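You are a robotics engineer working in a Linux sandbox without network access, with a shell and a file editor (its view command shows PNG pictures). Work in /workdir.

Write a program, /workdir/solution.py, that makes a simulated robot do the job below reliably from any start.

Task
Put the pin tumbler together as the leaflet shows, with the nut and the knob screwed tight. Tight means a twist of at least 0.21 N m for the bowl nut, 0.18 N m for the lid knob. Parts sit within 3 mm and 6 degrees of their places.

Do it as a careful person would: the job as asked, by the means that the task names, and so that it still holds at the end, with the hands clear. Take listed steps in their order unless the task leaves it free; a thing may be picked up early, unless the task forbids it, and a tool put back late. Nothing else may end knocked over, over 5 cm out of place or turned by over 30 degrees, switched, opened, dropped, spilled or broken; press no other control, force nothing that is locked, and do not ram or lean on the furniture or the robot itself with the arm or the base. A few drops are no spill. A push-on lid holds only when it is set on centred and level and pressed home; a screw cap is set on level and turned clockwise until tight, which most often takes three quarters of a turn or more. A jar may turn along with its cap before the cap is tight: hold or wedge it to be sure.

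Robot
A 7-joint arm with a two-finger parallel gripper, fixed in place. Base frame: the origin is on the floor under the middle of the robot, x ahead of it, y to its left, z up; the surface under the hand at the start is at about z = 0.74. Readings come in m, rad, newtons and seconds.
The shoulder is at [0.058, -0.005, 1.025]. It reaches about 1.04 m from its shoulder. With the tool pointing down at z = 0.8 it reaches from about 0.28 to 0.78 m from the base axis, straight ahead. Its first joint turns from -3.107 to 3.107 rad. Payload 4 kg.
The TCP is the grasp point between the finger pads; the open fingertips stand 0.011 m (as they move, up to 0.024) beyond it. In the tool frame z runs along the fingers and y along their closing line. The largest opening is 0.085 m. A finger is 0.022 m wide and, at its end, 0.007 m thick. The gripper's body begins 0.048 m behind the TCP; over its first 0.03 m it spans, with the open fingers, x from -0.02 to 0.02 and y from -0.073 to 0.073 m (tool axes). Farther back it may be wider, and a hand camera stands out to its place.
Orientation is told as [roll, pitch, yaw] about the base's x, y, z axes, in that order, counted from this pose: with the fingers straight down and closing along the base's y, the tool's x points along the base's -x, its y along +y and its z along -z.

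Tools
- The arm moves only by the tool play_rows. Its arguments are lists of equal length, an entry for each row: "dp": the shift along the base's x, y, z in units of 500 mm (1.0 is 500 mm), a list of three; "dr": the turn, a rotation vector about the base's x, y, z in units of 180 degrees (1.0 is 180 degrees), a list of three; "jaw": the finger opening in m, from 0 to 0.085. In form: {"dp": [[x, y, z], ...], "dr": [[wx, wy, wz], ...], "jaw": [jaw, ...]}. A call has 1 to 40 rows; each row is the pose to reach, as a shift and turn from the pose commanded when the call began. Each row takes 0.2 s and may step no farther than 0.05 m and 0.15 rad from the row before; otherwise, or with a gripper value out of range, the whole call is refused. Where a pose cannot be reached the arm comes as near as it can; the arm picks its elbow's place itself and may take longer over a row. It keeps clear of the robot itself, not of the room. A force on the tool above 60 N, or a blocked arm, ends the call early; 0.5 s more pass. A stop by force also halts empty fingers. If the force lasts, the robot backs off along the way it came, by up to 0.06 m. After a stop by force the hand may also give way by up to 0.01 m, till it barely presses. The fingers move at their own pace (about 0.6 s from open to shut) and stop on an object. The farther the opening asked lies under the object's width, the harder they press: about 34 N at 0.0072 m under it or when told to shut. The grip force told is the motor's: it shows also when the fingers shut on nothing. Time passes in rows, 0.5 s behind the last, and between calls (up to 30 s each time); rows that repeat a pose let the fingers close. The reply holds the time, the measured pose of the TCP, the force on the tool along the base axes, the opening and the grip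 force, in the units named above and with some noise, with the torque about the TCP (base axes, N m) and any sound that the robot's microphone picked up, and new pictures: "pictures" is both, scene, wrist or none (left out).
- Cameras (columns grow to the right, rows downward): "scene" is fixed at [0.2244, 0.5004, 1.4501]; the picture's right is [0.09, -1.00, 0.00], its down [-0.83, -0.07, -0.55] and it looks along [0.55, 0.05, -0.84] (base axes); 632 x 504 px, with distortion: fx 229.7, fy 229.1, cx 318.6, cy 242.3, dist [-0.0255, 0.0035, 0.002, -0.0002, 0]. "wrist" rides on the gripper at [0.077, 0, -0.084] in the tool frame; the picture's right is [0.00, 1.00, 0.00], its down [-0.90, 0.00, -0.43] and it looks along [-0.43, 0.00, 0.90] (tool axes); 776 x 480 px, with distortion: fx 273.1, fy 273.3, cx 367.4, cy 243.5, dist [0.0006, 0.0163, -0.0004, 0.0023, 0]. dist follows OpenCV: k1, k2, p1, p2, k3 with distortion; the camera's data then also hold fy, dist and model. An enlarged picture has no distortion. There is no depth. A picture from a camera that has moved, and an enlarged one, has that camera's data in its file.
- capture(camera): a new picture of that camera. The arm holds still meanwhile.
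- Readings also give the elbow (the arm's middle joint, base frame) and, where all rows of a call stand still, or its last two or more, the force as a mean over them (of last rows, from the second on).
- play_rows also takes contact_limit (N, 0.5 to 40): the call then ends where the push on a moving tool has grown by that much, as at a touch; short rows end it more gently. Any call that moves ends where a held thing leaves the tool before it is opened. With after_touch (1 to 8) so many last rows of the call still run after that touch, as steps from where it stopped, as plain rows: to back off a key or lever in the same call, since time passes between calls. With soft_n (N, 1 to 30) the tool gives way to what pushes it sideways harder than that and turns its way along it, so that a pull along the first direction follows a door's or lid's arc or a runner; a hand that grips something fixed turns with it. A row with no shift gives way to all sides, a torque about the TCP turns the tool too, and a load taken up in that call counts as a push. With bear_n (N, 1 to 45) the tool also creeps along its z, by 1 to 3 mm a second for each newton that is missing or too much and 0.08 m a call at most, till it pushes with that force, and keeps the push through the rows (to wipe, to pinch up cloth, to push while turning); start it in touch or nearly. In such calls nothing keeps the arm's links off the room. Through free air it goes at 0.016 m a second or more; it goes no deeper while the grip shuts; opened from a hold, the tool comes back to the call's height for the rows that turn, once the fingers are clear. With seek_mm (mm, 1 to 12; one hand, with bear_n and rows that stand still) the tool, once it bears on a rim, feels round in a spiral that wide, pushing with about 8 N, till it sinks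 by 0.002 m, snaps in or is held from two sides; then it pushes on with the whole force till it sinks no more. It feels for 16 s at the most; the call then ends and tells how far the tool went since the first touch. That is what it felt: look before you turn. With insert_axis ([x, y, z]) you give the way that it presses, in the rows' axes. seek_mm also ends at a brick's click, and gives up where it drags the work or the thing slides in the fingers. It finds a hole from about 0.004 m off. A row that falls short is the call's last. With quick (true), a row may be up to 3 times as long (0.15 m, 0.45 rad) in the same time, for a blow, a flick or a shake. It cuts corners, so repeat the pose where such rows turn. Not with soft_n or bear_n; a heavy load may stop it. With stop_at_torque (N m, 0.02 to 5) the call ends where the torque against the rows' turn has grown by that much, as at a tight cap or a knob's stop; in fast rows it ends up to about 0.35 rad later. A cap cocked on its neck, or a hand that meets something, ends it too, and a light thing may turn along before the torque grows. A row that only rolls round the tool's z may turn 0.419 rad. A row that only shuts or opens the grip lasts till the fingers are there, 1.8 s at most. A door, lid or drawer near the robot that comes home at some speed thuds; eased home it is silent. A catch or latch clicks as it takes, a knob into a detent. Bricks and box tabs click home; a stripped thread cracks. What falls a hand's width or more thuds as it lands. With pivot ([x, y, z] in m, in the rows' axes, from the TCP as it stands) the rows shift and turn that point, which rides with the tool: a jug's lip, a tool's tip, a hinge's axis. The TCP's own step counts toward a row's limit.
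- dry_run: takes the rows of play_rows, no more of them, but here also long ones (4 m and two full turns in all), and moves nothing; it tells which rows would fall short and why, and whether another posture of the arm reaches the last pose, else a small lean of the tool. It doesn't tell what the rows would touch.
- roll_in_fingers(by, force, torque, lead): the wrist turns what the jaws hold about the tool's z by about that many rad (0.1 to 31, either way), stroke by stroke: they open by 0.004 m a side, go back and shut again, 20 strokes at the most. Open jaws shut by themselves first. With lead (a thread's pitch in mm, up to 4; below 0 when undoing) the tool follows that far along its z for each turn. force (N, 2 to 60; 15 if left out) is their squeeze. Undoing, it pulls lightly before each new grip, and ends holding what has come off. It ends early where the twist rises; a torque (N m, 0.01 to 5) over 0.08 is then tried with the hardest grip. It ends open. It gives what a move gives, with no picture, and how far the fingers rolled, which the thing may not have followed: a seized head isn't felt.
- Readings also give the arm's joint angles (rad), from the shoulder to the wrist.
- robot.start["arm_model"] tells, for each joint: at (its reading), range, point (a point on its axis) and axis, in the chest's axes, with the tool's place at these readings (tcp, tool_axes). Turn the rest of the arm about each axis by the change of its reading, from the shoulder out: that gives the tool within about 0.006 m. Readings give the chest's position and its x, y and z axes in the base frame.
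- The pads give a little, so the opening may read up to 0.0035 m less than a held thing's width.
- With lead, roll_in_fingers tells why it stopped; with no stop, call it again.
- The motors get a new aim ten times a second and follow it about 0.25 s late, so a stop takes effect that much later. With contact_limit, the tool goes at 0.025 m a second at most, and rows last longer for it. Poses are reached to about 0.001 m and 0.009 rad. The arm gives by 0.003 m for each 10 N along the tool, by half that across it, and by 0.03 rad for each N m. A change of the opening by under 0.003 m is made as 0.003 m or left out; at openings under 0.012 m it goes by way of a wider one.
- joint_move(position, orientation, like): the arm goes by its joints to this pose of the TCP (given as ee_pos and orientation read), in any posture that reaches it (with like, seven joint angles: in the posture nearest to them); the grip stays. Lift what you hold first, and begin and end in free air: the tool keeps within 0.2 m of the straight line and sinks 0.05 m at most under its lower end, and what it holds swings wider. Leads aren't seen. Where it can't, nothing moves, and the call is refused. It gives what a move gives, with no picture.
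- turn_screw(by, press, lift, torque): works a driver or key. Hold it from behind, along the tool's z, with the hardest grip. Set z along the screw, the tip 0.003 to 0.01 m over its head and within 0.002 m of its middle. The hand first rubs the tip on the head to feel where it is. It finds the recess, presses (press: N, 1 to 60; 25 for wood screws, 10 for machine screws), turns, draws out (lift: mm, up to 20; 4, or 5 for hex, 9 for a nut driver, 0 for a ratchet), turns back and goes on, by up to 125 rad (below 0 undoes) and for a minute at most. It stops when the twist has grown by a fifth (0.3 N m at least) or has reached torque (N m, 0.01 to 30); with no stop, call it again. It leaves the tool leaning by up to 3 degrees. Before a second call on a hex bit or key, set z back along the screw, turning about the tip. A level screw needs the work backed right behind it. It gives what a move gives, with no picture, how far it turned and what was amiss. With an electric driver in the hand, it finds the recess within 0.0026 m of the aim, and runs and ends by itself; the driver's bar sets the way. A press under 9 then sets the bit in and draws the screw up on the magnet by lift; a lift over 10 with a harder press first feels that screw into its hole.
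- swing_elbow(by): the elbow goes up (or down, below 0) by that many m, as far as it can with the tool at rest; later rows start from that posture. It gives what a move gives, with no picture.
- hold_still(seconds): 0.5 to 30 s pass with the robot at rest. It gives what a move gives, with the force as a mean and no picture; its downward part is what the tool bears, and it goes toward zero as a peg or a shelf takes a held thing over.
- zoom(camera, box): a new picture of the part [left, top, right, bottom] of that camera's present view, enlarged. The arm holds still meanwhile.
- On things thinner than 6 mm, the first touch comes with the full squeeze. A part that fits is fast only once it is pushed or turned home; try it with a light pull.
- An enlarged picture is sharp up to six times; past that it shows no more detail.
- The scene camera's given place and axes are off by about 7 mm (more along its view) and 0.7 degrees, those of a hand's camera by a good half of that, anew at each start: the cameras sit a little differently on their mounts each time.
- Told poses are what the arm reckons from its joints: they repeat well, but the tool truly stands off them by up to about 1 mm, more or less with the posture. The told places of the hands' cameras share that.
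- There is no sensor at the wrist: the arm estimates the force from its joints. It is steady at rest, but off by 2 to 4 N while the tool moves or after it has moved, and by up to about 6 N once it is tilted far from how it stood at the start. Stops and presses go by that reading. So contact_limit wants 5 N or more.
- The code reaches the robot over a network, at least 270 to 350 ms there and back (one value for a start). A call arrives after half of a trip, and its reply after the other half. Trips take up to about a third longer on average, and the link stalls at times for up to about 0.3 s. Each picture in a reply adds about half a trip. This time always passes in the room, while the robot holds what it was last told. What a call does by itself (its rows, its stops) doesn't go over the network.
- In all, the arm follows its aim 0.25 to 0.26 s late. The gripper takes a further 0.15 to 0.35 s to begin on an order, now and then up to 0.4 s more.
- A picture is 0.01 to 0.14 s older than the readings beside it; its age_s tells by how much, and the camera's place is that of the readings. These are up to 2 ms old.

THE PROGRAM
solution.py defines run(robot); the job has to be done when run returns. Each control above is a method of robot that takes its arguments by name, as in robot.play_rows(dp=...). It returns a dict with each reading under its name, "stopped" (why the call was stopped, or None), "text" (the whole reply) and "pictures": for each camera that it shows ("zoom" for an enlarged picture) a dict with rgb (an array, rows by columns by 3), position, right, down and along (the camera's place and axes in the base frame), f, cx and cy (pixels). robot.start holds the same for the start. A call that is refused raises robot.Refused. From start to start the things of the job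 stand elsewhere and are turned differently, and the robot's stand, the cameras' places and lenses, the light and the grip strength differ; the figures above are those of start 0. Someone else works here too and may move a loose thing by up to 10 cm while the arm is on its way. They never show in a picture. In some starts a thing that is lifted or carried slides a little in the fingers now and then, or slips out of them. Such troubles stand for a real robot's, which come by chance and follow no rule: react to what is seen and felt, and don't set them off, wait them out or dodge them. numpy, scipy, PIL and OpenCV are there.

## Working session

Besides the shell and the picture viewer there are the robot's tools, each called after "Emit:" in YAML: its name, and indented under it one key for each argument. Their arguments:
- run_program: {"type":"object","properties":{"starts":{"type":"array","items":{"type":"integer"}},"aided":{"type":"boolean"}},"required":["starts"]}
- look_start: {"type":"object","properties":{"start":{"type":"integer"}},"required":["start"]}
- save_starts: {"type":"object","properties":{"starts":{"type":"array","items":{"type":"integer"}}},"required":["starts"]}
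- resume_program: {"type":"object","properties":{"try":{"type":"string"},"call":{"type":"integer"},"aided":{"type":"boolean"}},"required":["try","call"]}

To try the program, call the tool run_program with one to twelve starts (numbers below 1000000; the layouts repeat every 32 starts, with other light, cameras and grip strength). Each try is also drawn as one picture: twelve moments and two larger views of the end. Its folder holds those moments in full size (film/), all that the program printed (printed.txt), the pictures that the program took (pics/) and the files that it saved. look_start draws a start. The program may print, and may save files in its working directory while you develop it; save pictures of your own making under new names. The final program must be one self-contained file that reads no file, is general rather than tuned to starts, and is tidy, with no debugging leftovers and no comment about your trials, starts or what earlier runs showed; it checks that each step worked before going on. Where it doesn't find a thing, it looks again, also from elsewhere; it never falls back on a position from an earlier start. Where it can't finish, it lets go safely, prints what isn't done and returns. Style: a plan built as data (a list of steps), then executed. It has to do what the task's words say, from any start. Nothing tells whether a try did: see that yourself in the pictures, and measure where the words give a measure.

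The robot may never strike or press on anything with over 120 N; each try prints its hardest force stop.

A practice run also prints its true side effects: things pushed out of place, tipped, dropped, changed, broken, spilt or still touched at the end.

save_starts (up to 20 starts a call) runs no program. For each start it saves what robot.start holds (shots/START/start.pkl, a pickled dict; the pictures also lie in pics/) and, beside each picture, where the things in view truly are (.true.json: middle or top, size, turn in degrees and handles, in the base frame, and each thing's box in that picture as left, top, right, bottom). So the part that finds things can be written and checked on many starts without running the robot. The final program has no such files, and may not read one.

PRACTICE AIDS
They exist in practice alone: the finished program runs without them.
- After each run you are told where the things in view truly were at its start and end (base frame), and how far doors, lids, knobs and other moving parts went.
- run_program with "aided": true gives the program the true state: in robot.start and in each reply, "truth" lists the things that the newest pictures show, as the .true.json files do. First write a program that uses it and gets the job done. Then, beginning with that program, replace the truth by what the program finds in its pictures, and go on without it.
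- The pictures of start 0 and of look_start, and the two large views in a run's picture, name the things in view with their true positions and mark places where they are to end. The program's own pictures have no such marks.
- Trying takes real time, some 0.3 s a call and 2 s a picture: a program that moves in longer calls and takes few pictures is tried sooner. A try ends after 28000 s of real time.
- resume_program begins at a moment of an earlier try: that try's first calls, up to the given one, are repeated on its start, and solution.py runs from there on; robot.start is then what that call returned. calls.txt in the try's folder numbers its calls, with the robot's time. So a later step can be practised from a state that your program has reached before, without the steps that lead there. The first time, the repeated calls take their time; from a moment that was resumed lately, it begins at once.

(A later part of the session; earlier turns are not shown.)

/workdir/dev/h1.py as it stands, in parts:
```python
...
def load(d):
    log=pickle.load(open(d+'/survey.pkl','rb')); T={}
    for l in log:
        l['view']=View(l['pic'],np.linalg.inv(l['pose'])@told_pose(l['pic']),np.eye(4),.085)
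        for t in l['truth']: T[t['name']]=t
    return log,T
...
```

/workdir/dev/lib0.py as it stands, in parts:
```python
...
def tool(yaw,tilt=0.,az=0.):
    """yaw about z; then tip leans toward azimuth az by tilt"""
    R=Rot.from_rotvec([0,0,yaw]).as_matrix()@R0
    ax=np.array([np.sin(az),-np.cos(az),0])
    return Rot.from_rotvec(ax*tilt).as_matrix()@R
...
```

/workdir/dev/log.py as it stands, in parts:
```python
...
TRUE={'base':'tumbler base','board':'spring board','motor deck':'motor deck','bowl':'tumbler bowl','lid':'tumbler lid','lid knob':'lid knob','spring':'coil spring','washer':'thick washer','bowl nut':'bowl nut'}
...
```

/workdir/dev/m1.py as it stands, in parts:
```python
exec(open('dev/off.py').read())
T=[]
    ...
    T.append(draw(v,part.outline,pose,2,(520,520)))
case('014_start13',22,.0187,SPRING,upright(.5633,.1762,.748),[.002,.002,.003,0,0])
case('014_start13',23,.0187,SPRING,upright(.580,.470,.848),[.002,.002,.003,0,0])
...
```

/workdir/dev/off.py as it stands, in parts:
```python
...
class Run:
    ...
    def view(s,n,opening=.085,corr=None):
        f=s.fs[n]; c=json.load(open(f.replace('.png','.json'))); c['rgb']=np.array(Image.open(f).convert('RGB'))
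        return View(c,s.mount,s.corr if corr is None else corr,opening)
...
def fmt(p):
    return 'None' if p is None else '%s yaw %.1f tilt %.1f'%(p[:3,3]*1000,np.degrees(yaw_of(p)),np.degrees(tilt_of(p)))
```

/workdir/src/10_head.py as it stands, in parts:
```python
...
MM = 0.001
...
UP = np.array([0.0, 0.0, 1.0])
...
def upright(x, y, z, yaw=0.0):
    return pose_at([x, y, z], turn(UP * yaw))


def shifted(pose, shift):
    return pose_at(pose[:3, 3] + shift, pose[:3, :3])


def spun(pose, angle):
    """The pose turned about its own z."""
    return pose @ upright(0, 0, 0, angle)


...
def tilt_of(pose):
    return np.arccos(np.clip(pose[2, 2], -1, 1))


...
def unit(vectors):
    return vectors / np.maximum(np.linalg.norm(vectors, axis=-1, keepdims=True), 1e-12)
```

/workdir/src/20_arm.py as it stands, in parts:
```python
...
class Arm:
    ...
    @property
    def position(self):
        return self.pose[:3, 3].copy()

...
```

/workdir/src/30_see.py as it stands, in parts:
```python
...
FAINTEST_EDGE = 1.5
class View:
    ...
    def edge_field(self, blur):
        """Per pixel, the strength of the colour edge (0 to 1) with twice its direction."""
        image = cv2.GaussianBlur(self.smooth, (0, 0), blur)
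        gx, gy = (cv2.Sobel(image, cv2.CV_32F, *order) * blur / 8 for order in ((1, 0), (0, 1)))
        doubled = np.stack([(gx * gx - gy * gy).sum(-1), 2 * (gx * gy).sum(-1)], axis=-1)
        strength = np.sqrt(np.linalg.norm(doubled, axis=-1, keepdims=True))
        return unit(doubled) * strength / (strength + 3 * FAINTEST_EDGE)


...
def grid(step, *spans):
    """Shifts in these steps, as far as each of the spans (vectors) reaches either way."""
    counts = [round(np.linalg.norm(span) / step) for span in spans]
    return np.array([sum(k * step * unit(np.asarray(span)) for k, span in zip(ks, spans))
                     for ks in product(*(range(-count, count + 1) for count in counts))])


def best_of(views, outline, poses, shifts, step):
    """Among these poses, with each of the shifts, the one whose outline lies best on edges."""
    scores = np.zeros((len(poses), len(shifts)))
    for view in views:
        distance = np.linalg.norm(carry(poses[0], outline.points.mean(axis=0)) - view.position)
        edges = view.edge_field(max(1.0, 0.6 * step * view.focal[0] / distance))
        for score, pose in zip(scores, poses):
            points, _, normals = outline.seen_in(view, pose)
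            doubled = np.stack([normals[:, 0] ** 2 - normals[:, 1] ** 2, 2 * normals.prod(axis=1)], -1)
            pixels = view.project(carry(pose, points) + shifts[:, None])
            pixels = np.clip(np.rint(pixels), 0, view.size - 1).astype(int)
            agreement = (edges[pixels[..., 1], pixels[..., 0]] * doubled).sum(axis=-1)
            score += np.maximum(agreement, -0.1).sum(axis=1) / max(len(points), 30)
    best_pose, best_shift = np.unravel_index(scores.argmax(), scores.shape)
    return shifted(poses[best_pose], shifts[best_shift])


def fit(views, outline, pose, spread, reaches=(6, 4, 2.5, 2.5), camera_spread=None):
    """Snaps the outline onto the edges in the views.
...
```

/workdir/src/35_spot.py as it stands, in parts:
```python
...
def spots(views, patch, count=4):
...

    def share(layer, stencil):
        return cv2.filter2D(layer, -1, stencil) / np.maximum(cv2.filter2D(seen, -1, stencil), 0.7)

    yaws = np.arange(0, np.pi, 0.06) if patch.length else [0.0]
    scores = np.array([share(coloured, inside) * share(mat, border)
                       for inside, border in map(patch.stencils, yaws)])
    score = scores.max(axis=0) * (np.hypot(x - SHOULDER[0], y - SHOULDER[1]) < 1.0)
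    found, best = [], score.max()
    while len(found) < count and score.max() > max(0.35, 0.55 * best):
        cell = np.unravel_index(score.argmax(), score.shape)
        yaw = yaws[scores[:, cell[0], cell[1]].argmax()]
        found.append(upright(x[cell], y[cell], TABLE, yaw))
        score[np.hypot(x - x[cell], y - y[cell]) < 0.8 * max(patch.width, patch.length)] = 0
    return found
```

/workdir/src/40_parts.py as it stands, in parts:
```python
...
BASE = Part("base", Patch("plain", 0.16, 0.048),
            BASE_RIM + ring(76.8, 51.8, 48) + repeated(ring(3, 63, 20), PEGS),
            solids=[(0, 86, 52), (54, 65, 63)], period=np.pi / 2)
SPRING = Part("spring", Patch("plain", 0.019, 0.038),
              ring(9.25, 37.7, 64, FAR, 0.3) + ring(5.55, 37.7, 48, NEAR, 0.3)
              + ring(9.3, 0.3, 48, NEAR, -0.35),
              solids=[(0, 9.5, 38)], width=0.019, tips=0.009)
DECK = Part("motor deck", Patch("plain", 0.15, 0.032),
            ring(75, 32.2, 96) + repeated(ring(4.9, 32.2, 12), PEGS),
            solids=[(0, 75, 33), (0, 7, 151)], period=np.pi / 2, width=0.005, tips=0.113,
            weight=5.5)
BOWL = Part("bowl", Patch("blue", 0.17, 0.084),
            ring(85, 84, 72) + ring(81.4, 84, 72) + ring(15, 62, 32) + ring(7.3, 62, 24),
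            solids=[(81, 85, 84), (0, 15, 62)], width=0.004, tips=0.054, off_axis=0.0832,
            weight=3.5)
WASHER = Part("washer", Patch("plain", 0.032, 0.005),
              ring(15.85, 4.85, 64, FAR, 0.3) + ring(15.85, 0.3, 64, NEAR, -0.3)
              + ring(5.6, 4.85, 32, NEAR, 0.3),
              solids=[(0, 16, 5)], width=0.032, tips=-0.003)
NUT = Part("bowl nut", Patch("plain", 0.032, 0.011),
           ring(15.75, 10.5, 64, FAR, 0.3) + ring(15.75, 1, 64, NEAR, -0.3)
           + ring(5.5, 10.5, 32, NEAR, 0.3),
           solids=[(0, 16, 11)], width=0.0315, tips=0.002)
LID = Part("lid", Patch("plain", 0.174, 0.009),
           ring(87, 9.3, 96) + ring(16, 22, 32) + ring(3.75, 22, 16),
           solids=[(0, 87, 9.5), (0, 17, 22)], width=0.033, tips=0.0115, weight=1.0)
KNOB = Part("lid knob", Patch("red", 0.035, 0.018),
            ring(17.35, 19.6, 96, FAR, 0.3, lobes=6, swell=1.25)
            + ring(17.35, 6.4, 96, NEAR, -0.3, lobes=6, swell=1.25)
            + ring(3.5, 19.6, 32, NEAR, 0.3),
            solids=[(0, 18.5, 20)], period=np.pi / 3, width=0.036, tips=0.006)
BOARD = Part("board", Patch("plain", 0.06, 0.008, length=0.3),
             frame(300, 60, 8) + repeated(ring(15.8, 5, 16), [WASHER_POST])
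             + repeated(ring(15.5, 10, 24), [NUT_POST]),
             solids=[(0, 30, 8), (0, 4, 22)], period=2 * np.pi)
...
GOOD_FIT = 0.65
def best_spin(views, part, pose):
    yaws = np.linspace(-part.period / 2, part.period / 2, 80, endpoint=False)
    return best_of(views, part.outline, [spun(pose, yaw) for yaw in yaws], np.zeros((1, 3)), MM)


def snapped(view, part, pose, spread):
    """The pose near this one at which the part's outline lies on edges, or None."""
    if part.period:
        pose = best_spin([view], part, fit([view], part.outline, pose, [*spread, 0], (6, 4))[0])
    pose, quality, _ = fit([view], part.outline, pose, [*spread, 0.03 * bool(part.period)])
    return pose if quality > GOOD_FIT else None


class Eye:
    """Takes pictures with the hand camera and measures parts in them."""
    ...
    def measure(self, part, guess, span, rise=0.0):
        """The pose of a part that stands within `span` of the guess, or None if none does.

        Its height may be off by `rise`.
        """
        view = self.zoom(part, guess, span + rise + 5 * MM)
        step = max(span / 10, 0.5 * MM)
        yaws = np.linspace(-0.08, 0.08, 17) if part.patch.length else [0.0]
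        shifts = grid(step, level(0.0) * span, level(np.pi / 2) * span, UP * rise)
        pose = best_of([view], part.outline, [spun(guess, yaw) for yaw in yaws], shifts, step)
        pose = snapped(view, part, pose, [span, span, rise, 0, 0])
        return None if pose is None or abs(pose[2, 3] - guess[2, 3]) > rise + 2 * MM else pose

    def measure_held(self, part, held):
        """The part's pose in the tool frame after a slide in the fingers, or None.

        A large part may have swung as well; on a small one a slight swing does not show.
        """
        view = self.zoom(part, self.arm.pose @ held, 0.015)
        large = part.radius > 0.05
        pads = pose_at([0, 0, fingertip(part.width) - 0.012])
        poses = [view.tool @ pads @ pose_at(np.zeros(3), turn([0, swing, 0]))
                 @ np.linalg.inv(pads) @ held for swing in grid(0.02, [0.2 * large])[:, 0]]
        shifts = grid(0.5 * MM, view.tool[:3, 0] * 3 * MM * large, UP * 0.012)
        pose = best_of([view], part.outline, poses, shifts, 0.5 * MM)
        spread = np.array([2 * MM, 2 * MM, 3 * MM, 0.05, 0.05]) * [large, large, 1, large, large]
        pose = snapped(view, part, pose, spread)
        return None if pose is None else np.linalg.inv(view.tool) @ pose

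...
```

View /workdir/pics/a.png

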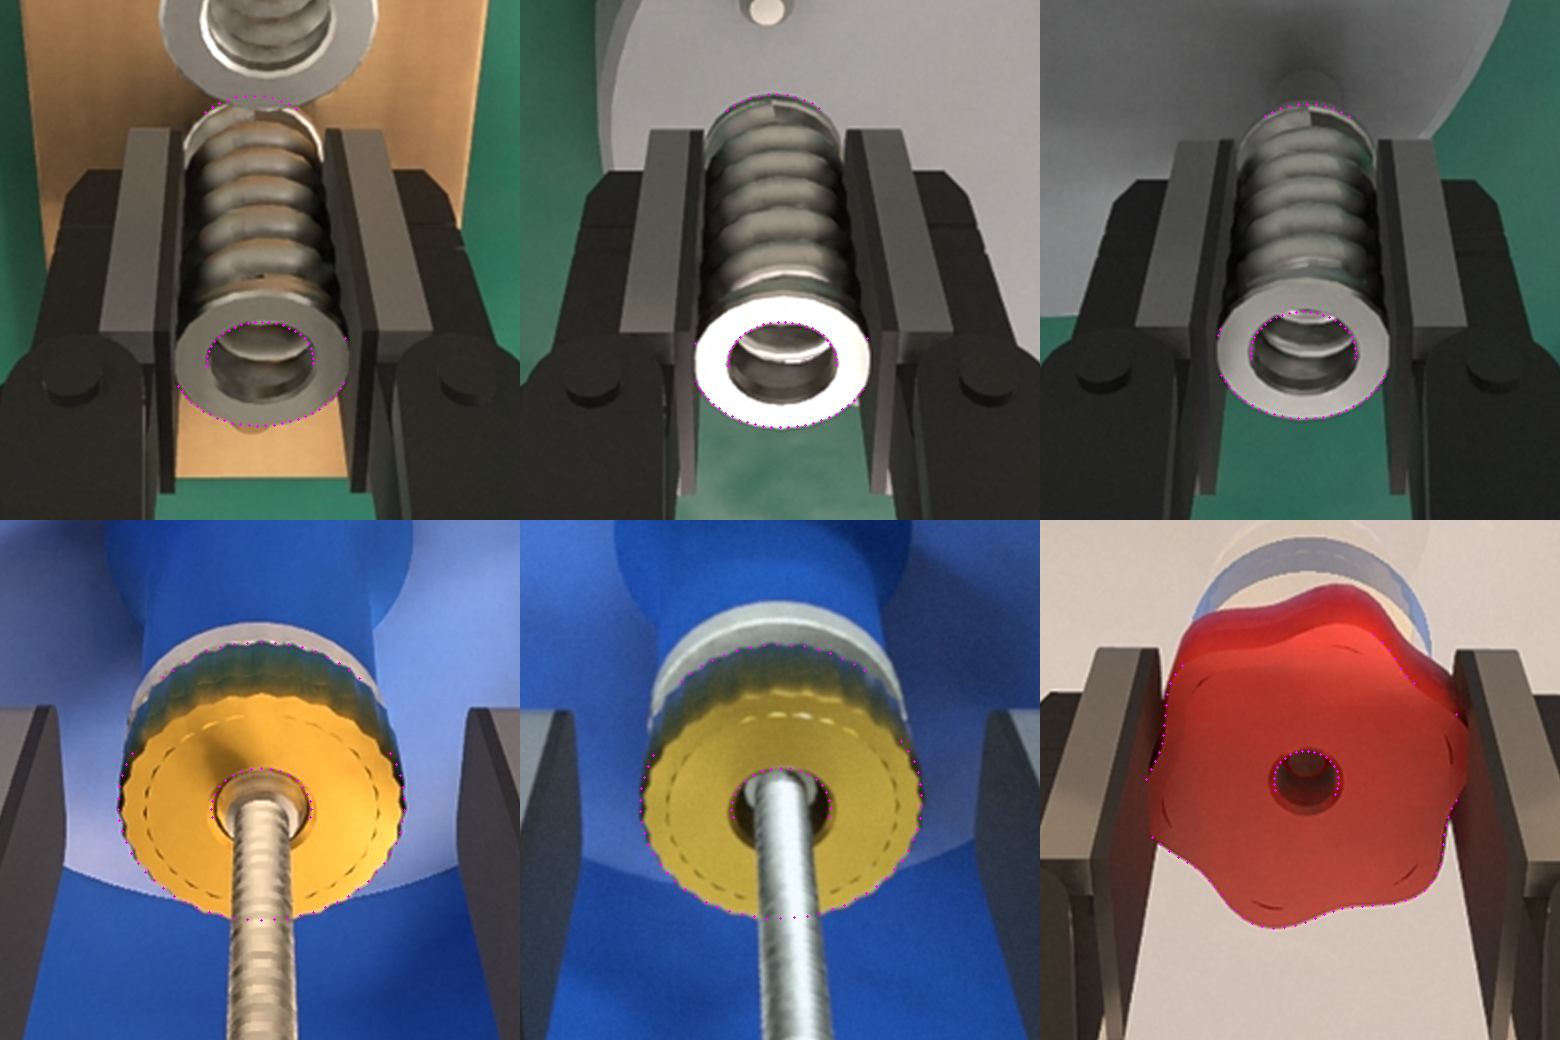

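```bash
cd /workdir && cat > dev/m2.py <<'EOF'
exec(open('dev/off.py').read())
def case(d,n0,n,op,part,p):
    r=Run('runs/'+d); v0=r.view(n0,op); v=r.view(n,op)
    ref,q,_=fit([v0],part.outline,p,[.003,.003,0,0,0,0]); held=np.linalg.inv(v0.tool)@ref
    print('ref',q,fmt(ref),held[:3,3]*1000)
    g=v.tool@held; print('guess',fmt(g))
    for dz in np.arange(-2,2.1,1)*MM:
        for spread in ([0,0,.003,0,0,0],[0,.001,.003,0,0,0],[.001,.001,.003,0,0,0]):
            pose,q,_=fit([v],part.outline,shifted(g,UP*dz),spread)
            print('  %.1f'%(dz*1000),'%.2f'%q,(np.linalg.inv(v.tool)@pose)[:3,3]*1000,end='')
        print()
    print(fmt(best_of([v],part.outline,[g],grid(.5*MM,UP*.012),.5*MM)))
    for k in (n0,n):
        c=json.load(open(r.fs[k].replace('.png','.json'))); print({a:c[a] for a in c if a in('age_s','position','f','cx','cy')})
case('014_start13',22,23,.0187,SPRING,upright(.5633,.1762,.748,np.radians(-44)))
EOF
python dev/m2.py; grep -v CORR runs/014_start13/log.txt | sed -n '/put spring 2/,$p' | head -16 | cut -c1-200
```

```text
ref 0.7424242424242424 [563.27 176.18 748.  ] yaw -44.0 tilt 0.0 [ 0.28  0.14 32.04]
guess [580.79 470.14 848.11] yaw 39.5 tilt 0.1
  -2.0 0.92 [ 0.28  0.14 32.01]  -2.0 0.97 [ 0.28  0.25 32.02]  -2.0 1.00 [ 0.86  0.23 31.48]
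  -1.0 0.92 [ 0.28  0.14 32.01]  -1.0 0.98 [ 0.28  0.25 32.01]  -1.0 1.00 [ 0.87  0.23 31.46]
  0.0 0.92 [ 0.28  0.14 32.  ]  0.0 0.98 [ 0.28  0.25 32.01]  0.0 1.00 [ 0.89  0.23 31.44]
  1.0 0.92 [ 0.28  0.14 32.  ]  1.0 0.98 [ 0.28  0.25 32.01]  1.0 1.00 [ 0.91  0.23 31.42]
  2.0 0.47 [ 0.28  0.13 30.78]  2.0 0.42 [ 0.28  0.15 30.82]  2.0 0.44 [ 0.49  0.18 30.59]
[580.79 470.14 847.61] yaw 39.5 tilt 0.1
{'position': [0.6188, 0.123, 0.8649], 'f': 507.2, 'cx': 374.7, 'cy': 104.8, 'age_s': 0.036}
{'position': [0.6399, 0.5191, 0.9651], 'f': 507.2, 'cx': 372.9, 'cy': 104.8, 'age_s': 0.032}
 101.0 STEP put spring 2
 103.1    arm [639.9 411.1 872.5] lean 0 tw 0.0 F [-0.5, 0.1, -0.1] op 34.8 q [-0.4  0.4  1.6 -0. ] miss [-0.4  0.4 -0.7] 0.0 
 107.0    arm [563.2 176.1 873. ] lean 1 tw -1.1 F [1.0, 0.9, 0.7] op 34.8 q [-0.1  0.1  1.  -1.2] miss [-0.1  0.1 -0.2] 0.5 
 108.6    arm [562.5 176.3 821.4] lean 0 tw -1.1 F [1.3, -0.9, 0.9] op 34.8 q [-0.1  0.1  0.9 -1.2] miss [-0.8  0.3 -0.4] 0.2 
 108.6  measure #21 spring q 0.86 [563.5 176.3 748. ] yaw -44 tilt 0.0 off [0.2 0.3 0. ] TRUE [563 176] foot 748 yaw -44 tilt 0
 110.3    arm [563.6 176.  822. ] lean 0 tw -1.1 F [-1.4, -0.9, -0.3] op 34.8 q [-0.1  0.1  0.9 -1.2] miss [-0.5 -0.1  0.3] 0.1 
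 112.8    arm [564.1 176.  780.8] lean 0 tw -1.1 F [-0.5, 1.1, 0.3] op 34.8 q [-0.1  0.1  0.8 -1.2] miss [ 0.3 -0.4  0.2] 0.1 
 113.8    arm [563.  176.3 781. ] lean 0 tw -1.1 F [-1.4, 0.9, 0.7] op 34.8 q [-0.1  0.1  0.8 -1.2] miss [-0.4 -0.2  0.3] 0.1 
 115.5    arm [563.  176.1 780.2] lean 0 tw -1.1 F [-1.1, 0.2, -0.7] op 18.7 q [-0.1  0.1  0.8 -1.2] miss [-0.3 -0.4 -0.6] 0.0 
 115.5  measure #22 spring q 0.74 [563.3 176.2 748. ] yaw -44 tilt 0.0 off [-0.2 -0.1  0. ] TRUE [563 176] foot 748 yaw -44 tilt 0
 117.9    arm [563.3 176.3 880.2] lean 0 tw -1.1 F [-0.2, 0.8, 0.6] op 18.7 q [-0.1  0.1  1.  -1.2] miss [ 0.1 -0.  -0. ] 0.0 
 122.4    arm [580.1 470.5 879.8] lean 0 tw -0.0 F [-1.0, 0.2, 0.5] op 18.7 q [-0.4  0.4  1.6 -0.1] miss [-0.1  1.  -0.4] 0.0 
 122.4  held #23 spring q 0.49 None TRUE [580 470] foot 848 yaw 40 tilt 0
 124.2    arm [580.2 470.2 880.3] lean 0 tw -0.0 F [-1.0, 0.0, 0.6] op 18.7 q [-0.4  0.4  1.6 -0.1] miss [-0.   0.4  0.2] 0.2 
 124.2 TROUBLE the spring is not in the fingers as it should be
 126.3    arm [579.8 469.6 879.3] lean 0 tw -0.0 F [1.6, 1.1, 0.8] op 18.7 q [-0.4  0.4  1.6 -0.1] miss [-0.4  0.1 -0.9] 0.1 
```

```bash
cd /workdir && grep -H MOVED runs/*/log.txt | cut -c1-170; grep -H -c 'held thing left' runs/*/log.txt | grep -v ':0'; grep -H ' held #' runs/014*/log.txt | python -c "
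import sys,re
for l in sys.stdin:
    m=re.search(r'change\(tool\) \[([^\]]*)\] \[([^\]]*)\]',l)
    if m:
        a=[float(x) for x in m.group(1).split()]; b=[float(x) for x in m.group(2).split()]
        if max(map(abs,a))>1.2 or max(map(abs,b))>1.5: print(l[5:190].strip())
"; ls shots | head -40; cat shots/3/pics/000_scene.true.json | head -60
```

```text
runs/014_start12/log.txt: 212.4 MOVED motor deck [0.311, 0.469, 0.816] 121.0 -> [0.409, 0.435, 0.815] 132.0 tilt 0
runs/014_start12/log.txt: 261.3 MOVED tumbler bowl [0.486, 0.62, 0.782] -85.0 -> [0.489, 0.629, 0.782] -84.0 tilt 0
runs/014_start6/log.txt: 243.3 MOVED tumbler bowl [0.388, 0.626, 0.782] -42.0 -> [0.386, 0.621, 0.782] -39.0 tilt 0
runs/014_start12/log.txt:2
runs/014_start3/log.txt:1
runs/014_start5/log.txt:1
014_start1/log.txt: 203.1  held #40 motor deck q 0.98 [474.4 446.1 847.2] yaw -2 tilt 0.4 change(tool) [ 0.4  0.3 -0.1] [-0.3  0.4  2.2] TRUE [474 446] foot 847 yaw -47 tilt 0
014_start12/log.txt: 230.7  held #45 motor deck q 0.99 [615.6 376.3 848.1] yaw -2 tilt 0.6 change(tool) [ 1.3  0.5 -0.1] [-0.1  0.6  1.1] TRUE [615 376] foot 847 yaw 134 tilt 1
014_start12/log.txt: 691.0  held #86 lid knob q 0.68 [614.6 375.5 972.5] yaw 18 tilt 0.5 change(tool) [-0.1  0.   0.4] [-2.   0.  10.1] TRUE [615 376] foot 973 yaw 19 tilt 2
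014_start3/log.txt:  78.0  held #16 spring q 0.80 [497.6 410.5 820.5] yaw 45 tilt 0.2 change(tool) [0.  0.  2.5] [-0.  0.  0.] TRUE [498 411] foot 821 yaw 46 tilt 0
014_start3/log.txt: 333.6  held #65 bowl nut q 0.82 [438.3 410.6 967.5] yaw 28 tilt 0.1 change(tool) [0.  0.  3.1] [ 0.  0. -0.] TRUE [439 411] foot 968 yaw 30 tilt 1
014_start5/log.txt: 207.6  held #40 motor deck q 0.99 [509.9 411.5 848.4] yaw 0 tilt 0.6 change(tool) [ 1.3 -0.2 -0.4] [ 0.2  0.5 -0.5] TRUE [509 411] foot 847 yaw 135 tilt 1
014_start5/log.txt: 243.8  held #46 bowl q 0.97 [504.5 407.3 967.7] yaw -5 tilt 4.0 change(tool) [-6.1 -0.   1.4] [-0.1 -3.9 -0. ] TRUE [507 409] foot 959 yaw -8 tilt 4
014_start5/log.txt: 623.7  held #80 lid knob q 0.66 [508.8 410.3 971.6] yaw 52 tilt 0.3 change(tool) [-0.   0.  -0.5] [-0.   0.  -6.1] TRUE [509 411] foot 971 yaw 115 tilt 2
014_start6/log.txt: 210.1  held #41 motor deck q 1.00 [546.  447.4 848.1] yaw -1 tilt 1.1 change(tool) [2.  0.1 0. ] [0.  0.9 0.4] TRUE [545 446] foot 846 yaw -135 tilt 1
014_start7/log.txt: 197.3  held #40 motor deck q 1.00 [580.6 340.6 847.4] yaw -1 tilt 0.6 change(tool) [ 1.7 -0.8  0. ] [0.3 0.8 1.2] TRUE [580 340] foot 846 yaw -136 tilt 1
0
1
10
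11
12
13
14
15
2
3
4
5
6
7
8
9
{"time_s": 0.0, "things": [{"name": "coil spring", "centre": [0.402, 0.229, 0.767], "size": [0.019, 0.019, 0.038], "yaw": -44.0, "tilt": 0, "foot_top_z": [0.748, 0.786], "box": [286, 144, 296, 160]}, {"name": "coil spring", "centre": [0.431, 0.201, 0.767], "size": [0.019, 0.019, 0.038], "yaw": -44.0, "tilt": 0, "foot_top_z": [0.748, 0.786], "box": [278, 133, 288, 148]}, {"name": "coil spring", "centre": [0.459, 0.174, 0.767], "size": [0.019, 0.019, 0.038], "yaw": -44.0, "tilt": 0, "foot_top_z": [0.748, 0.786], "box": [271, 122, 280, 137]}, {"name": "coil spring", "centre": [0.488, 0.146, 0.767], "size": [0.019, 0.019, 0.038], "yaw": -44.0, "tilt": 0, "foot_top_z": [0.748, 0.786], "box": [263, 111, 273, 126]}, {"name": "motor deck", "centre": [0.155, 0.52, 0.815], "size": [0.15, 0.15, 0.151], "yaw": 36.0, "tilt": 0, "foot_top_z": [0.74, 0.891], "box": [329, 256, 399, 326]}, {"name": "tumbler bowl", "centre": [0.347, 0.784, 0.782], "size": [0.17, 0.17, 0.084], "yaw": -40.0, "tilt": 0, "foot_top_z": [0.74, 0.824], "box": [183, 350, 283, 455]}, {"name": "thick washer", "centre": [0.52, 0.114, 0.756], "size": [0.032, 0.032, 0.005], "yaw": -44.0, "tilt": 0, "foot_top_z": [0.754, 0.759], "box": [255, 104, 267, 115]}, {"name": "tumbler lid", "centre": [0.642, 0.248, 0.751], "size": [0.174, 0.174, 0.022], "yaw": 16.0, "tilt": 0, "foot_top_z": [0.74, 0.762], "box": [166, 115, 234, 173]}, {"name": "bowl nut", "centre": [0.567, 0.069, 0.753], "size": [0.032, 0.032, 0.011], "yaw": -44.0, "tilt": 0, "foot_top_z": [0.748, 0.759], "box": [244, 87, 256, 99]}, {"name": "lid knob", "centre": [0.769, 0.094, 0.75], "size": [0.036, 0.036, 0.02], "yaw": -85.0, "tilt": 0, "foot_top_z": [0.74, 0.76], "box": [170, 80, 186, 94]}, {"name": "tumbler base", "centre": [0.438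, 0.41, 0.771], "size": [0.172, 0.172, 0.063], "yaw": -45.0, "tilt": 0, "foot_top_z": [0.74, 0.803], "box": [217, 179, 292, 252]}]}
```

```bash
cd /workdir && cat > dev/mv.py <<'EOF'
import sys,json,re,glob,numpy as np
N={'base':'tumbler base','motor deck':'motor deck','bowl':'tumbler bowl','lid':'tumbler lid','lid knob':'lid knob'}
for d in sys.argv[1:]:
    s=d.split('start')[1]
    try: T={t['name']:t for f in glob.glob('shots/%s/pics/*.true.json'%s) for t in json.load(open(f))['things']}
    except Exception: continue
    out=[]; seen=set()
    for l in open(d+'/log.txt'):
        m=re.search(r'^ *([\d.]+) +measure #\d+ (.*?) q [\d.]+ \[([^\]]*)\]',l)
        if m and m.group(2) in N and m.group(2) not in seen and N[m.group(2)] in T:
            seen.add(m.group(2)); p=np.array([float(x) for x in m.group(3).split()])
            out.append('%s t%s %.0f'%(m.group(2),m.group(1),np.linalg.norm(p[:2]-np.array(T[N[m.group(2)]]['centre'][:2])*1000)))
    print(d,' | '.join(out))
EOF
python dev/mv.py runs/01[0-4]*
```

```text
Traceback (most recent call last):
  File "/workdir/dev/mv.py", line 8, in <module>
    for l in open(d+'/log.txt'):
             ~~~~^^^^^^^^^^^^^^
FileNotFoundError: [Errno 2] No such file or directory: 'runs/010_start1/log.txt'
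```

```bash
cd /workdir && python dev/mv.py $(dirname $(ls runs/*/log.txt))
```

```text
runs/012_start32 
runs/013_start12 base t67.1 2 | motor deck t96.2 0 | bowl t99.8 1 | lid t104.8 1 | lid knob t109.0 1
runs/013_start13 base t20.3 5 | motor deck t47.6 2 | bowl t98.8 3 | lid t104.1 3 | lid knob t108.0 2
runs/013_start3 base t18.1 6 | motor deck t42.0 0 | bowl t46.3 1 | lid t51.5 1 | lid knob t54.8 1
runs/013_start7 
runs/014_start1 motor deck t43.5 1 | bowl t47.0 0 | lid t52.2 1 | lid knob t55.4 1
runs/014_start12 base t19.5 3 | motor deck t50.3 0 | bowl t53.7 0 | lid t58.7 0 | lid knob t63.5 0
runs/014_start13 base t21.2 5 | motor deck t46.1 0 | bowl t54.1 1 | lid t59.4 1 | lid knob t63.2 1
runs/014_start2 motor deck t42.1 2 | bowl t45.5 1 | lid t51.7 1 | lid knob t55.0 2
runs/014_start3 base t16.9 7 | motor deck t40.7 1 | bowl t45.5 1 | lid t50.8 2 | lid knob t54.7 1
runs/014_start5 base t21.0 4 | motor deck t45.3 0 | bowl t49.3 0 | lid t54.6 1 | lid knob t58.0 1
runs/014_start6 base t18.7 3 | motor deck t47.7 1 | bowl t51.0 1 | lid t55.5 1 | lid knob t59.5 1
runs/014_start7 base t21.2 3 | motor deck t43.5 1 | bowl t46.6 1 | lid t51.5 1 | lid knob t55.2 2
```

```bash
cd /workdir && python - <<'EOF'
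import json,glob,numpy as np
names=set()
for s in range(16):
    T={}
    for f in glob.glob('shots/%d/pics/*.true.json'%s):
        for t in json.load(open(f))['things']: T[t['name']]=t; names.add(t['name'])
    def r(n):
        return '%s r%.3f b%3.0f'%(n[-4:],np.hypot(T[n]['centre'][0]-.06,T[n]['centre'][1]),np.degrees(np.arctan2(T[n]['centre'][1],T[n]['centre'][0]-.06))) if n in T else n[-4:]+' -'*6
    print(s,*[r(n) for n in('tumbler base','motor deck','tumbler bowl','tumbler lid','lid knob','bowl nut')],sep=' | ')
print(names)
EOF
grep -n "0\.4\b\|0.41" dev/x*.py | head -5; grep -h "board" runs/014_start5/log.txt | head -3
```

```text
0 | base r0.612 b 38 | deck r0.497 b 66 | bowl r0.755 b 61 |  lid r0.686 b 20 | knob r0.697 b  2 |  nut r0.585 b  8
1 | base - - - - - - | deck r0.547 b 71 | bowl r0.786 b 71 |  lid r0.724 b 30 | knob r0.564 b 19 |  nut r0.551 b  5
2 | base - - - - - - | deck r0.502 b 73 | bowl r0.746 b 71 |  lid r0.663 b 19 | knob r0.770 b  5 |  nut r0.523 b  3
3 | base r0.558 b 47 | deck r0.529 b 80 | bowl r0.835 b 70 |  lid r0.633 b 23 | knob r0.715 b  8 |  nut r0.512 b  8
4 | base - - - - - - | deck r0.478 b 58 | bowl r0.744 b 65 |  lid r0.681 b 15 | knob r0.793 b  6 |  nut r0.638 b -2
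5 | base r0.608 b 42 | deck r0.520 b 67 | bowl r0.837 b 66 |  lid r0.693 b 23 | knob r0.664 b  8 |  nut r0.539 b 10
6 | base r0.658 b 43 | deck r0.503 b 67 | bowl r0.707 b 62 |  lid r0.746 b 25 | knob r0.836 b 12 |  nut r0.629 b  3
7 | base r0.621 b 33 | deck r0.475 b 58 | bowl r0.674 b 55 |  lid r0.753 b 14 | knob r0.859 b  4 |  nut r0.632 b -4
8 | base - - - - - - | deck r0.511 b 64 | bowl r0.738 b 59 |  lid r0.774 b 22 | knob r0.817 b  7 |  nut r0.617 b 10
9 | base r0.662 b 38 | deck r0.509 b 57 | bowl r0.747 b 64 |  lid r0.814 b 20 | knob r0.743 b  1 |  nut r0.640 b  2
10 | base - - - - - - | deck r0.431 b 68 | bowl r0.648 b 66 |  lid r0.665 b 18 | knob r0.747 b  2 |  nut r0.585 b  1
11 | base r0.563 b 37 | deck r0.433 b 60 | bowl r0.682 b 68 |  lid r0.622 b 16 | knob r0.673 b -2 |  nut r0.598 b -7
12 | base r0.670 b 34 | deck r0.532 b 62 | bowl r0.752 b 56 |  lid r0.821 b 20 | knob r0.786 b  5 |  nut r0.646 b  8
13 | base r0.662 b 38 | deck r0.563 b 62 | bowl r0.921 b 60 |  lid r0.737 b 21 | knob r0.768 b  6 |  nut r0.642 b  4
14 | base - - - - - - | deck r0.460 b 61 | bowl r0.697 b 55 |  lid r0.717 b 18 | knob r0.825 b  8 |  nut r0.683 b -2
15 | base r0.559 b 42 | deck r0.436 b 72 | bowl r0.628 b 63 |  lid r0.595 b 23 | knob r0.657 b  8 |  nut r0.487 b  8
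{'tumbler lid', 'bowl nut', 'lid knob', 'coil spring', 'tumbler bowl', 'spring board', 'motor deck', 'thick washer', 'tumbler base'}
  58.0 STEP find board
  63.4  measure #13 board q 0.97 [527.6 176.8 740. ] yaw -53 tilt 0.0 off [ 0.9 -1.3  0. ] TRUE [528 177] foot 740 yaw -53 tilt 0
```

```bash
cd /workdir && python - <<'EOF'
import re
p='src/30_see.py'; s=open(p).read()
s=s.replace('''        strength = np.sqrt(np.linalg.norm(doubled, axis=-1, keepdims=True))
        return unit(doubled) * strength / (strength + 3 * FAINTEST_EDGE)
''','''        strength = np.sqrt(np.linalg.norm(doubled, axis=-1))
        nearby = cv2.dilate(strength, np.ones((2 * round(1.5 * blur) + 1,) * 2, np.uint8))
        return unit(doubled) * (strength / (nearby + 3 * FAINTEST_EDGE))[..., None]
''')
s=s.replace('''def best_of(views, outline, poses, shifts, step):
    """Among these poses, with each of the shifts, the one whose outline lies best on edges."""''','''def best_of(views, outline, poses, shifts, step):
    """Among these poses, with each of the shifts, the few whose outlines lie best on edges."""''')
s=s.replace('''            doubled = np.stack([normals[:, 0] ** 2 - normals[:, 1] ** 2, 2 * normals.prod(axis=1)], -1)
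''','''            across, down = normals.T
            doubled = np.column_stack([across ** 2 - down ** 2, 2 * across * down])
''')
s=s.replace('''    best_pose, best_shift = np.unravel_index(scores.argmax(), scores.shape)
    return shifted(poses[best_pose], shifts[best_shift])
''','''    best = []
    while len(best) < 3 and scores.max() > -1:
        pose, shift = np.unravel_index(scores.argmax(), scores.shape)
        best.append(shifted(poses[pose], shifts[shift]))
        scores[:, np.linalg.norm(shifts - shifts[shift], axis=1) < 2.5 * step] = -1
    return best
''')
open(p,'w').write(s)

p='src/40_parts.py'; s=open(p).read()
s=s.replace('''    return best_of(views, part.outline, [spun(pose, yaw) for yaw in yaws], np.zeros((1, 3)), MM)


def snapped(view, part, pose, spread):
    """The pose near this one at which the part's outline lies on edges, or None."""
    if part.period:
        pose = best_spin([view], part, fit([view], part.outline, pose, [*spread, 0], (6, 4))[0])
    pose, quality, _ = fit([view], part.outline, pose, [*spread, 0.03 * bool(part.period)])
    return pose if quality > GOOD_FIT else None
''','''    return best_of(views, part.outline, [spun(pose, yaw) for yaw in yaws], np.zeros((1, 3)), MM)[0]


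def snapped(view, part, guesses, spread):
    """The pose near one of the guesses at which the part's outline lies on edges, or None."""
    best, to_beat = None, GOOD_FIT
    for pose in guesses:
        if part.period:
            pose = fit([view], part.outline, pose, [*spread, 0], (6, 4))[0]
            pose = best_spin([view], part, pose)
        pose, quality, _ = fit([view], part.outline, pose, [*spread, 0.03 * bool(part.period)])
        if quality > to_beat:
            best, to_beat = pose, quality + 0.05
    return best
''')
s=s.replace('''        step = max(span / 10, 0.5 * MM)
''','''        step = np.clip(span / 10, 0.5 * MM, 3 * MM)
''')
s=s.replace('''        pose = best_of([view], part.outline, [spun(guess, yaw) for yaw in yaws], shifts, step)
        pose = snapped(view, part, pose, [span, span, rise, 0, 0])
''','''        guesses = best_of([view], part.outline, [spun(guess, yaw) for yaw in yaws], shifts, step)
        pose = snapped(view, part, guesses, [span, span, rise, 0, 0])
''')
s=s.replace('''        pose = best_of([view], part.outline, poses, shifts, 0.5 * MM)
        spread = np.array([2 * MM, 2 * MM, 3 * MM, 0.05, 0.05]) * [large, large, 1, large, large]
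        pose = snapped(view, part, pose, spread)
''','''        guesses = best_of([view], part.outline, poses, shifts, 0.5 * MM)
        sideways, tilt = (2 * MM, 0.05) if large else (SIDE, TILT)
        pose = snapped(view, part, guesses, [sideways, sideways, 3 * MM, tilt, tilt])
''')
open(p,'w').write(s)
EOF
cat > dev/replay.py <<'EOF'
exec(open('dev/off.py').read())
PARTS={p.name:p for p in (BASE,SPRING,DECK,BOWL,WASHER,NUT,LID,KNOB,BOARD)}
Q=[]
_fit=fit
def fit(*a,**k):
    r=_fit(*a,**k)
    if len(a)<5: Q.append(r[1])
    return r
class FakeArm: pass
def eye_for(v):
    e=Eye.__new__(Eye); e.arm=FakeArm(); e.arm.pose=v.tool; e.zoom=lambda *a:v; return e
def cases(d):
    r=Run(d); op=.085; last=None; step=''
    for l in r.log:
        m=re.search(r' op ([\d.-]+)',l)
        if m: op=float(m.group(1))/1000
        if 'STEP' in l: step=l.split('STEP ')[1]
        m=re.search(r' (measure|held) #(\d+) (.*?) q ([\d.]+) (None|\[[^\]]*\] yaw [-\d]+).*TRUE \[([^\]]*)\] foot (\d+) yaw ([-\d]+) tilt (\d+)',l)
        if not m or step.split()[0] in('find','calibrate'): continue
        kind,n,name,q,res,txy,foot,yaw,tilt=m.groups()
        true=np.array([*map(float,txy.split()),float(foot)])/1000
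        got=None if res=='None' else upright(*(np.array([float(x) for x in res[1:].split(']')[0].split()])/1000),np.radians(float(res.split('yaw')[1])))
        yield r,kind,int(n),PARTS[name],float(q),got,true,op,step,float(tilt)
EOF
cat > dev/m3.py <<'EOF'
exec(open('dev/replay.py').read())
SIDE,TILT=float(sys.argv[1])*MM,float(sys.argv[2])
from collections import defaultdict
R=defaultdict(list)
for d in sorted(glob.glob('runs/014*')):
    for r,kind,n,part,q0,got,true,op,step,tilt in cases(d):
        if part.radius>.05: continue
        v=r.view(n,op); e=eye_for(v); Q.clear()
        if kind=='measure':
            if got is not None: held=np.linalg.inv(v.tool)@got
            continue
        h=e.measure_held(part,held)
        err=None if h is None else ((v.tool@h)[:3,3]-true)*1000
        R[part.name].append((max(Q),*(err if h is not None else [np.nan]*3),np.nan if h is None else np.degrees(tilt_of(v.tool@h))))
        if max(Q)<.75 or abs(err).max()>1.3: print(d,n,part.name,q0,np.array(Q),err)
for k,a in R.items():
    a=np.array(a); print(k,len(a),'q min/mean',a[:,0].min().round(2),a[:,0].mean().round(2),'err rms',np.sqrt(np.nanmean(a[:,1:]**2,0)),'max',np.nanmax(abs(a[:,1:]),0))
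EOF
for a in "0.0 0" "0.15 0" "0.3 0" "0.3 0.005"; do (python dev/m3.py $a > /tmp/m3_"${a// /_}".txt 2>&1 &) ; done; sleep 100; for f in /tmp/m3_*; do echo $f; tail -14 $f; done; nproc
```

```text
/tmp/m3_0.0_0.txt
runs/014_start2 39 spring 0.74 [0.74 0.74 0.74] [-0.28  0.09  0.32]
runs/014_start2 40 spring 0.64 [0.66 0.66 0.66] [-0.71  0.68  0.48]
runs/014_start2 41 spring 0.74 [0.73 0.73 0.73] [-0.39  0.96 -0.08]
runs/014_start2 42 spring 0.63 [0.66 0.66 0.32] [-0.94  0.67  0.45]
runs/014_start3 22 spring 0.77 [0.61 0.64 0.27] None
runs/014_start3 23 spring 0.74 [0.72 0.53 0.31] [-0.66  0.1  -0.55]
runs/014_start3 30 spring 0.74 [0.7  0.35 0.7 ] [-0.48 -0.07  0.03]
runs/014_start3 34 spring 0.72 [0.71 0.38 0.71] [-0.33 -0.01 -0.02]
runs/014_start7 23 spring 0.7 [0.74 0.29 0.43] [-0.18  0.19  0.29]
runs/014_start7 24 spring 0.7 [0.74 0.28 0.39] [0.16 0.14 0.35]
spring 97 q min/mean 0.64 0.82 err rms [0.57 0.6  0.31 0.23] max [1.42 1.42 0.85 0.52]
washer 12 q min/mean 0.82 0.87 err rms [0.26 0.58 0.52 0.2 ] max [0.48 0.97 1.16 0.35]
bowl nut 15 q min/mean 0.75 0.81 err rms [0.46 0.42 0.34 0.17] max [0.8  0.91 0.83 0.36]
lid knob 18 q min/mean 0.75 0.8 err rms [0.62 0.89 0.71 0.29] max [1.   1.47 1.25 0.53]
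/tmp/m3_0.15_0.txt
runs/014_start12 31 spring 0.87 [0.88 0.35 0.43] [-0.2  -1.32  0.01]
runs/014_start12 69 bowl nut 0.72 [0.71 0.71 0.43] [ 0.78 -0.24  0.06]
runs/014_start12 94 lid knob 0.68 [0.74 0.77 0.79] [-0.63 -1.48 -0.37]
runs/014_start12 98 lid knob 0.6 [0.9 0.9 0.9] [-0.89 -1.33 -0.97]
runs/014_start2 18 spring 0.76 [0.81 0.33 0.8 ] [-1.48  0.13 -0.3 ]
runs/014_start3 22 spring 0.77 [0.66 0.68 0.27] [-0.33  0.04 -0.4 ]
runs/014_start3 23 spring 0.74 [0.72 0.53 0.31] [-0.69  0.11 -0.56]
runs/014_start3 29 spring 0.76 [0.74 0.39 0.74] [-0.99 -0.43 -0.47]
runs/014_start3 30 spring 0.74 [0.74 0.32 0.74] [-0.43 -0.12 -0.03]
runs/014_start3 34 spring 0.72 [0.69 0.37 0.71] [-0.34  0.02 -0.  ]
spring 97 q min/mean 0.68 0.85 err rms [0.59 0.6  0.3  0.23] max [1.48 1.44 0.83 0.52]
washer 12 q min/mean 0.82 0.89 err rms [0.26 0.57 0.53 0.2 ] max [0.49 0.96 1.17 0.35]
bowl nut 15 q min/mean 0.71 0.81 err rms [0.44 0.42 0.33 0.17] max [0.78 0.9  0.82 0.36]
lid knob 18 q min/mean 0.76 0.83 err rms [0.55 0.93 0.64 0.29] max [0.89 1.48 1.21 0.53]
/tmp/m3_0.3_0.005.txt
runs/014_start1 24 spring 0.88 [0.91 0.31 0.91] [ 0.05 -1.32  0.01]
runs/014_start12 24 spring 0.7 [0.83 0.44 0.81] [ 0.42 -1.35  0.38]
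runs/014_start12 30 spring 0.87 [0.9  0.38 0.9 ] [ 0.01 -1.46 -0.18]
runs/014_start12 31 spring 0.87 [0.9  0.41 0.42] [-0.24 -1.34  0.04]
runs/014_start12 69 bowl nut 0.72 [0.74 0.74 0.38] [ 0.76 -0.19  0.07]
runs/014_start12 94 lid knob 0.68 [0.79 0.87 0.82] [-0.47 -1.39 -0.01]
runs/014_start12 98 lid knob 0.6 [0.89 0.93 0.9 ] [-0.84 -1.32 -0.88]
runs/014_start2 18 spring 0.76 [0.88 0.31 0.88] [-1.55  0.15 -0.33]
runs/014_start3 34 spring 0.72 [0.72 0.37 0.72] [-0.29  0.08  0.1 ]
spring 97 q min/mean 0.72 0.88 err rms [0.6  0.6  0.31 0.25] max [1.55 1.46 0.83 0.5 ]
washer 12 q min/mean 0.84 0.9 err rms [0.27 0.55 0.56 0.2 ] max [0.54 0.94 1.2  0.3 ]
bowl nut 15 q min/mean 0.74 0.82 err rms [0.44 0.41 0.32 0.17] max [0.79 0.86 0.8  0.34]
lid knob 18 q min/mean 0.84 0.87 err rms [0.51 0.89 0.57 0.32] max [0.84 1.39 1.16 0.52]
/tmp/m3_0.3_0.txt
runs/014_start1 24 spring 0.88 [0.91 0.34 0.91] [ 0.05 -1.32 -0.03]
runs/014_start12 24 spring 0.7 [0.83 0.41 0.83] [ 0.42 -1.33  0.34]
runs/014_start12 30 spring 0.87 [0.88 0.38 0.88] [ 0.02 -1.47 -0.24]
runs/014_start12 31 spring 0.87 [0.88 0.39 0.41] [-0.23 -1.35 -0.02]
runs/014_start12 69 bowl nut 0.72 [0.74 0.74 0.38] [ 0.77 -0.19  0.07]
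runs/014_start12 94 lid knob 0.68 [0.77 0.81 0.82] [-0.59 -1.48 -0.27]
runs/014_start12 98 lid knob 0.6 [0.89 0.93 0.9 ] [-0.83 -1.32 -0.87]
runs/014_start2 18 spring 0.76 [0.88 0.31 0.88] [-1.56  0.17 -0.37]
runs/014_start3 29 spring 0.76 [0.74 0.37 0.74] [-0.99 -0.46 -0.48]
runs/014_start3 34 spring 0.72 [0.74 0.37 0.74] [-0.29  0.09  0.07]
spring 97 q min/mean 0.74 0.87 err rms [0.6  0.61 0.31 0.23] max [1.56 1.47 0.8  0.52]
washer 12 q min/mean 0.84 0.89 err rms [0.27 0.55 0.57 0.2 ] max [0.55 0.93 1.21 0.35]
bowl nut 15 q min/mean 0.74 0.82 err rms [0.44 0.41 0.32 0.17] max [0.78 0.86 0.8  0.36]
lid knob 18 q min/mean 0.82 0.86 err rms [0.52 0.9  0.58 0.29] max [0.83 1.48 1.17 0.53]
2
```

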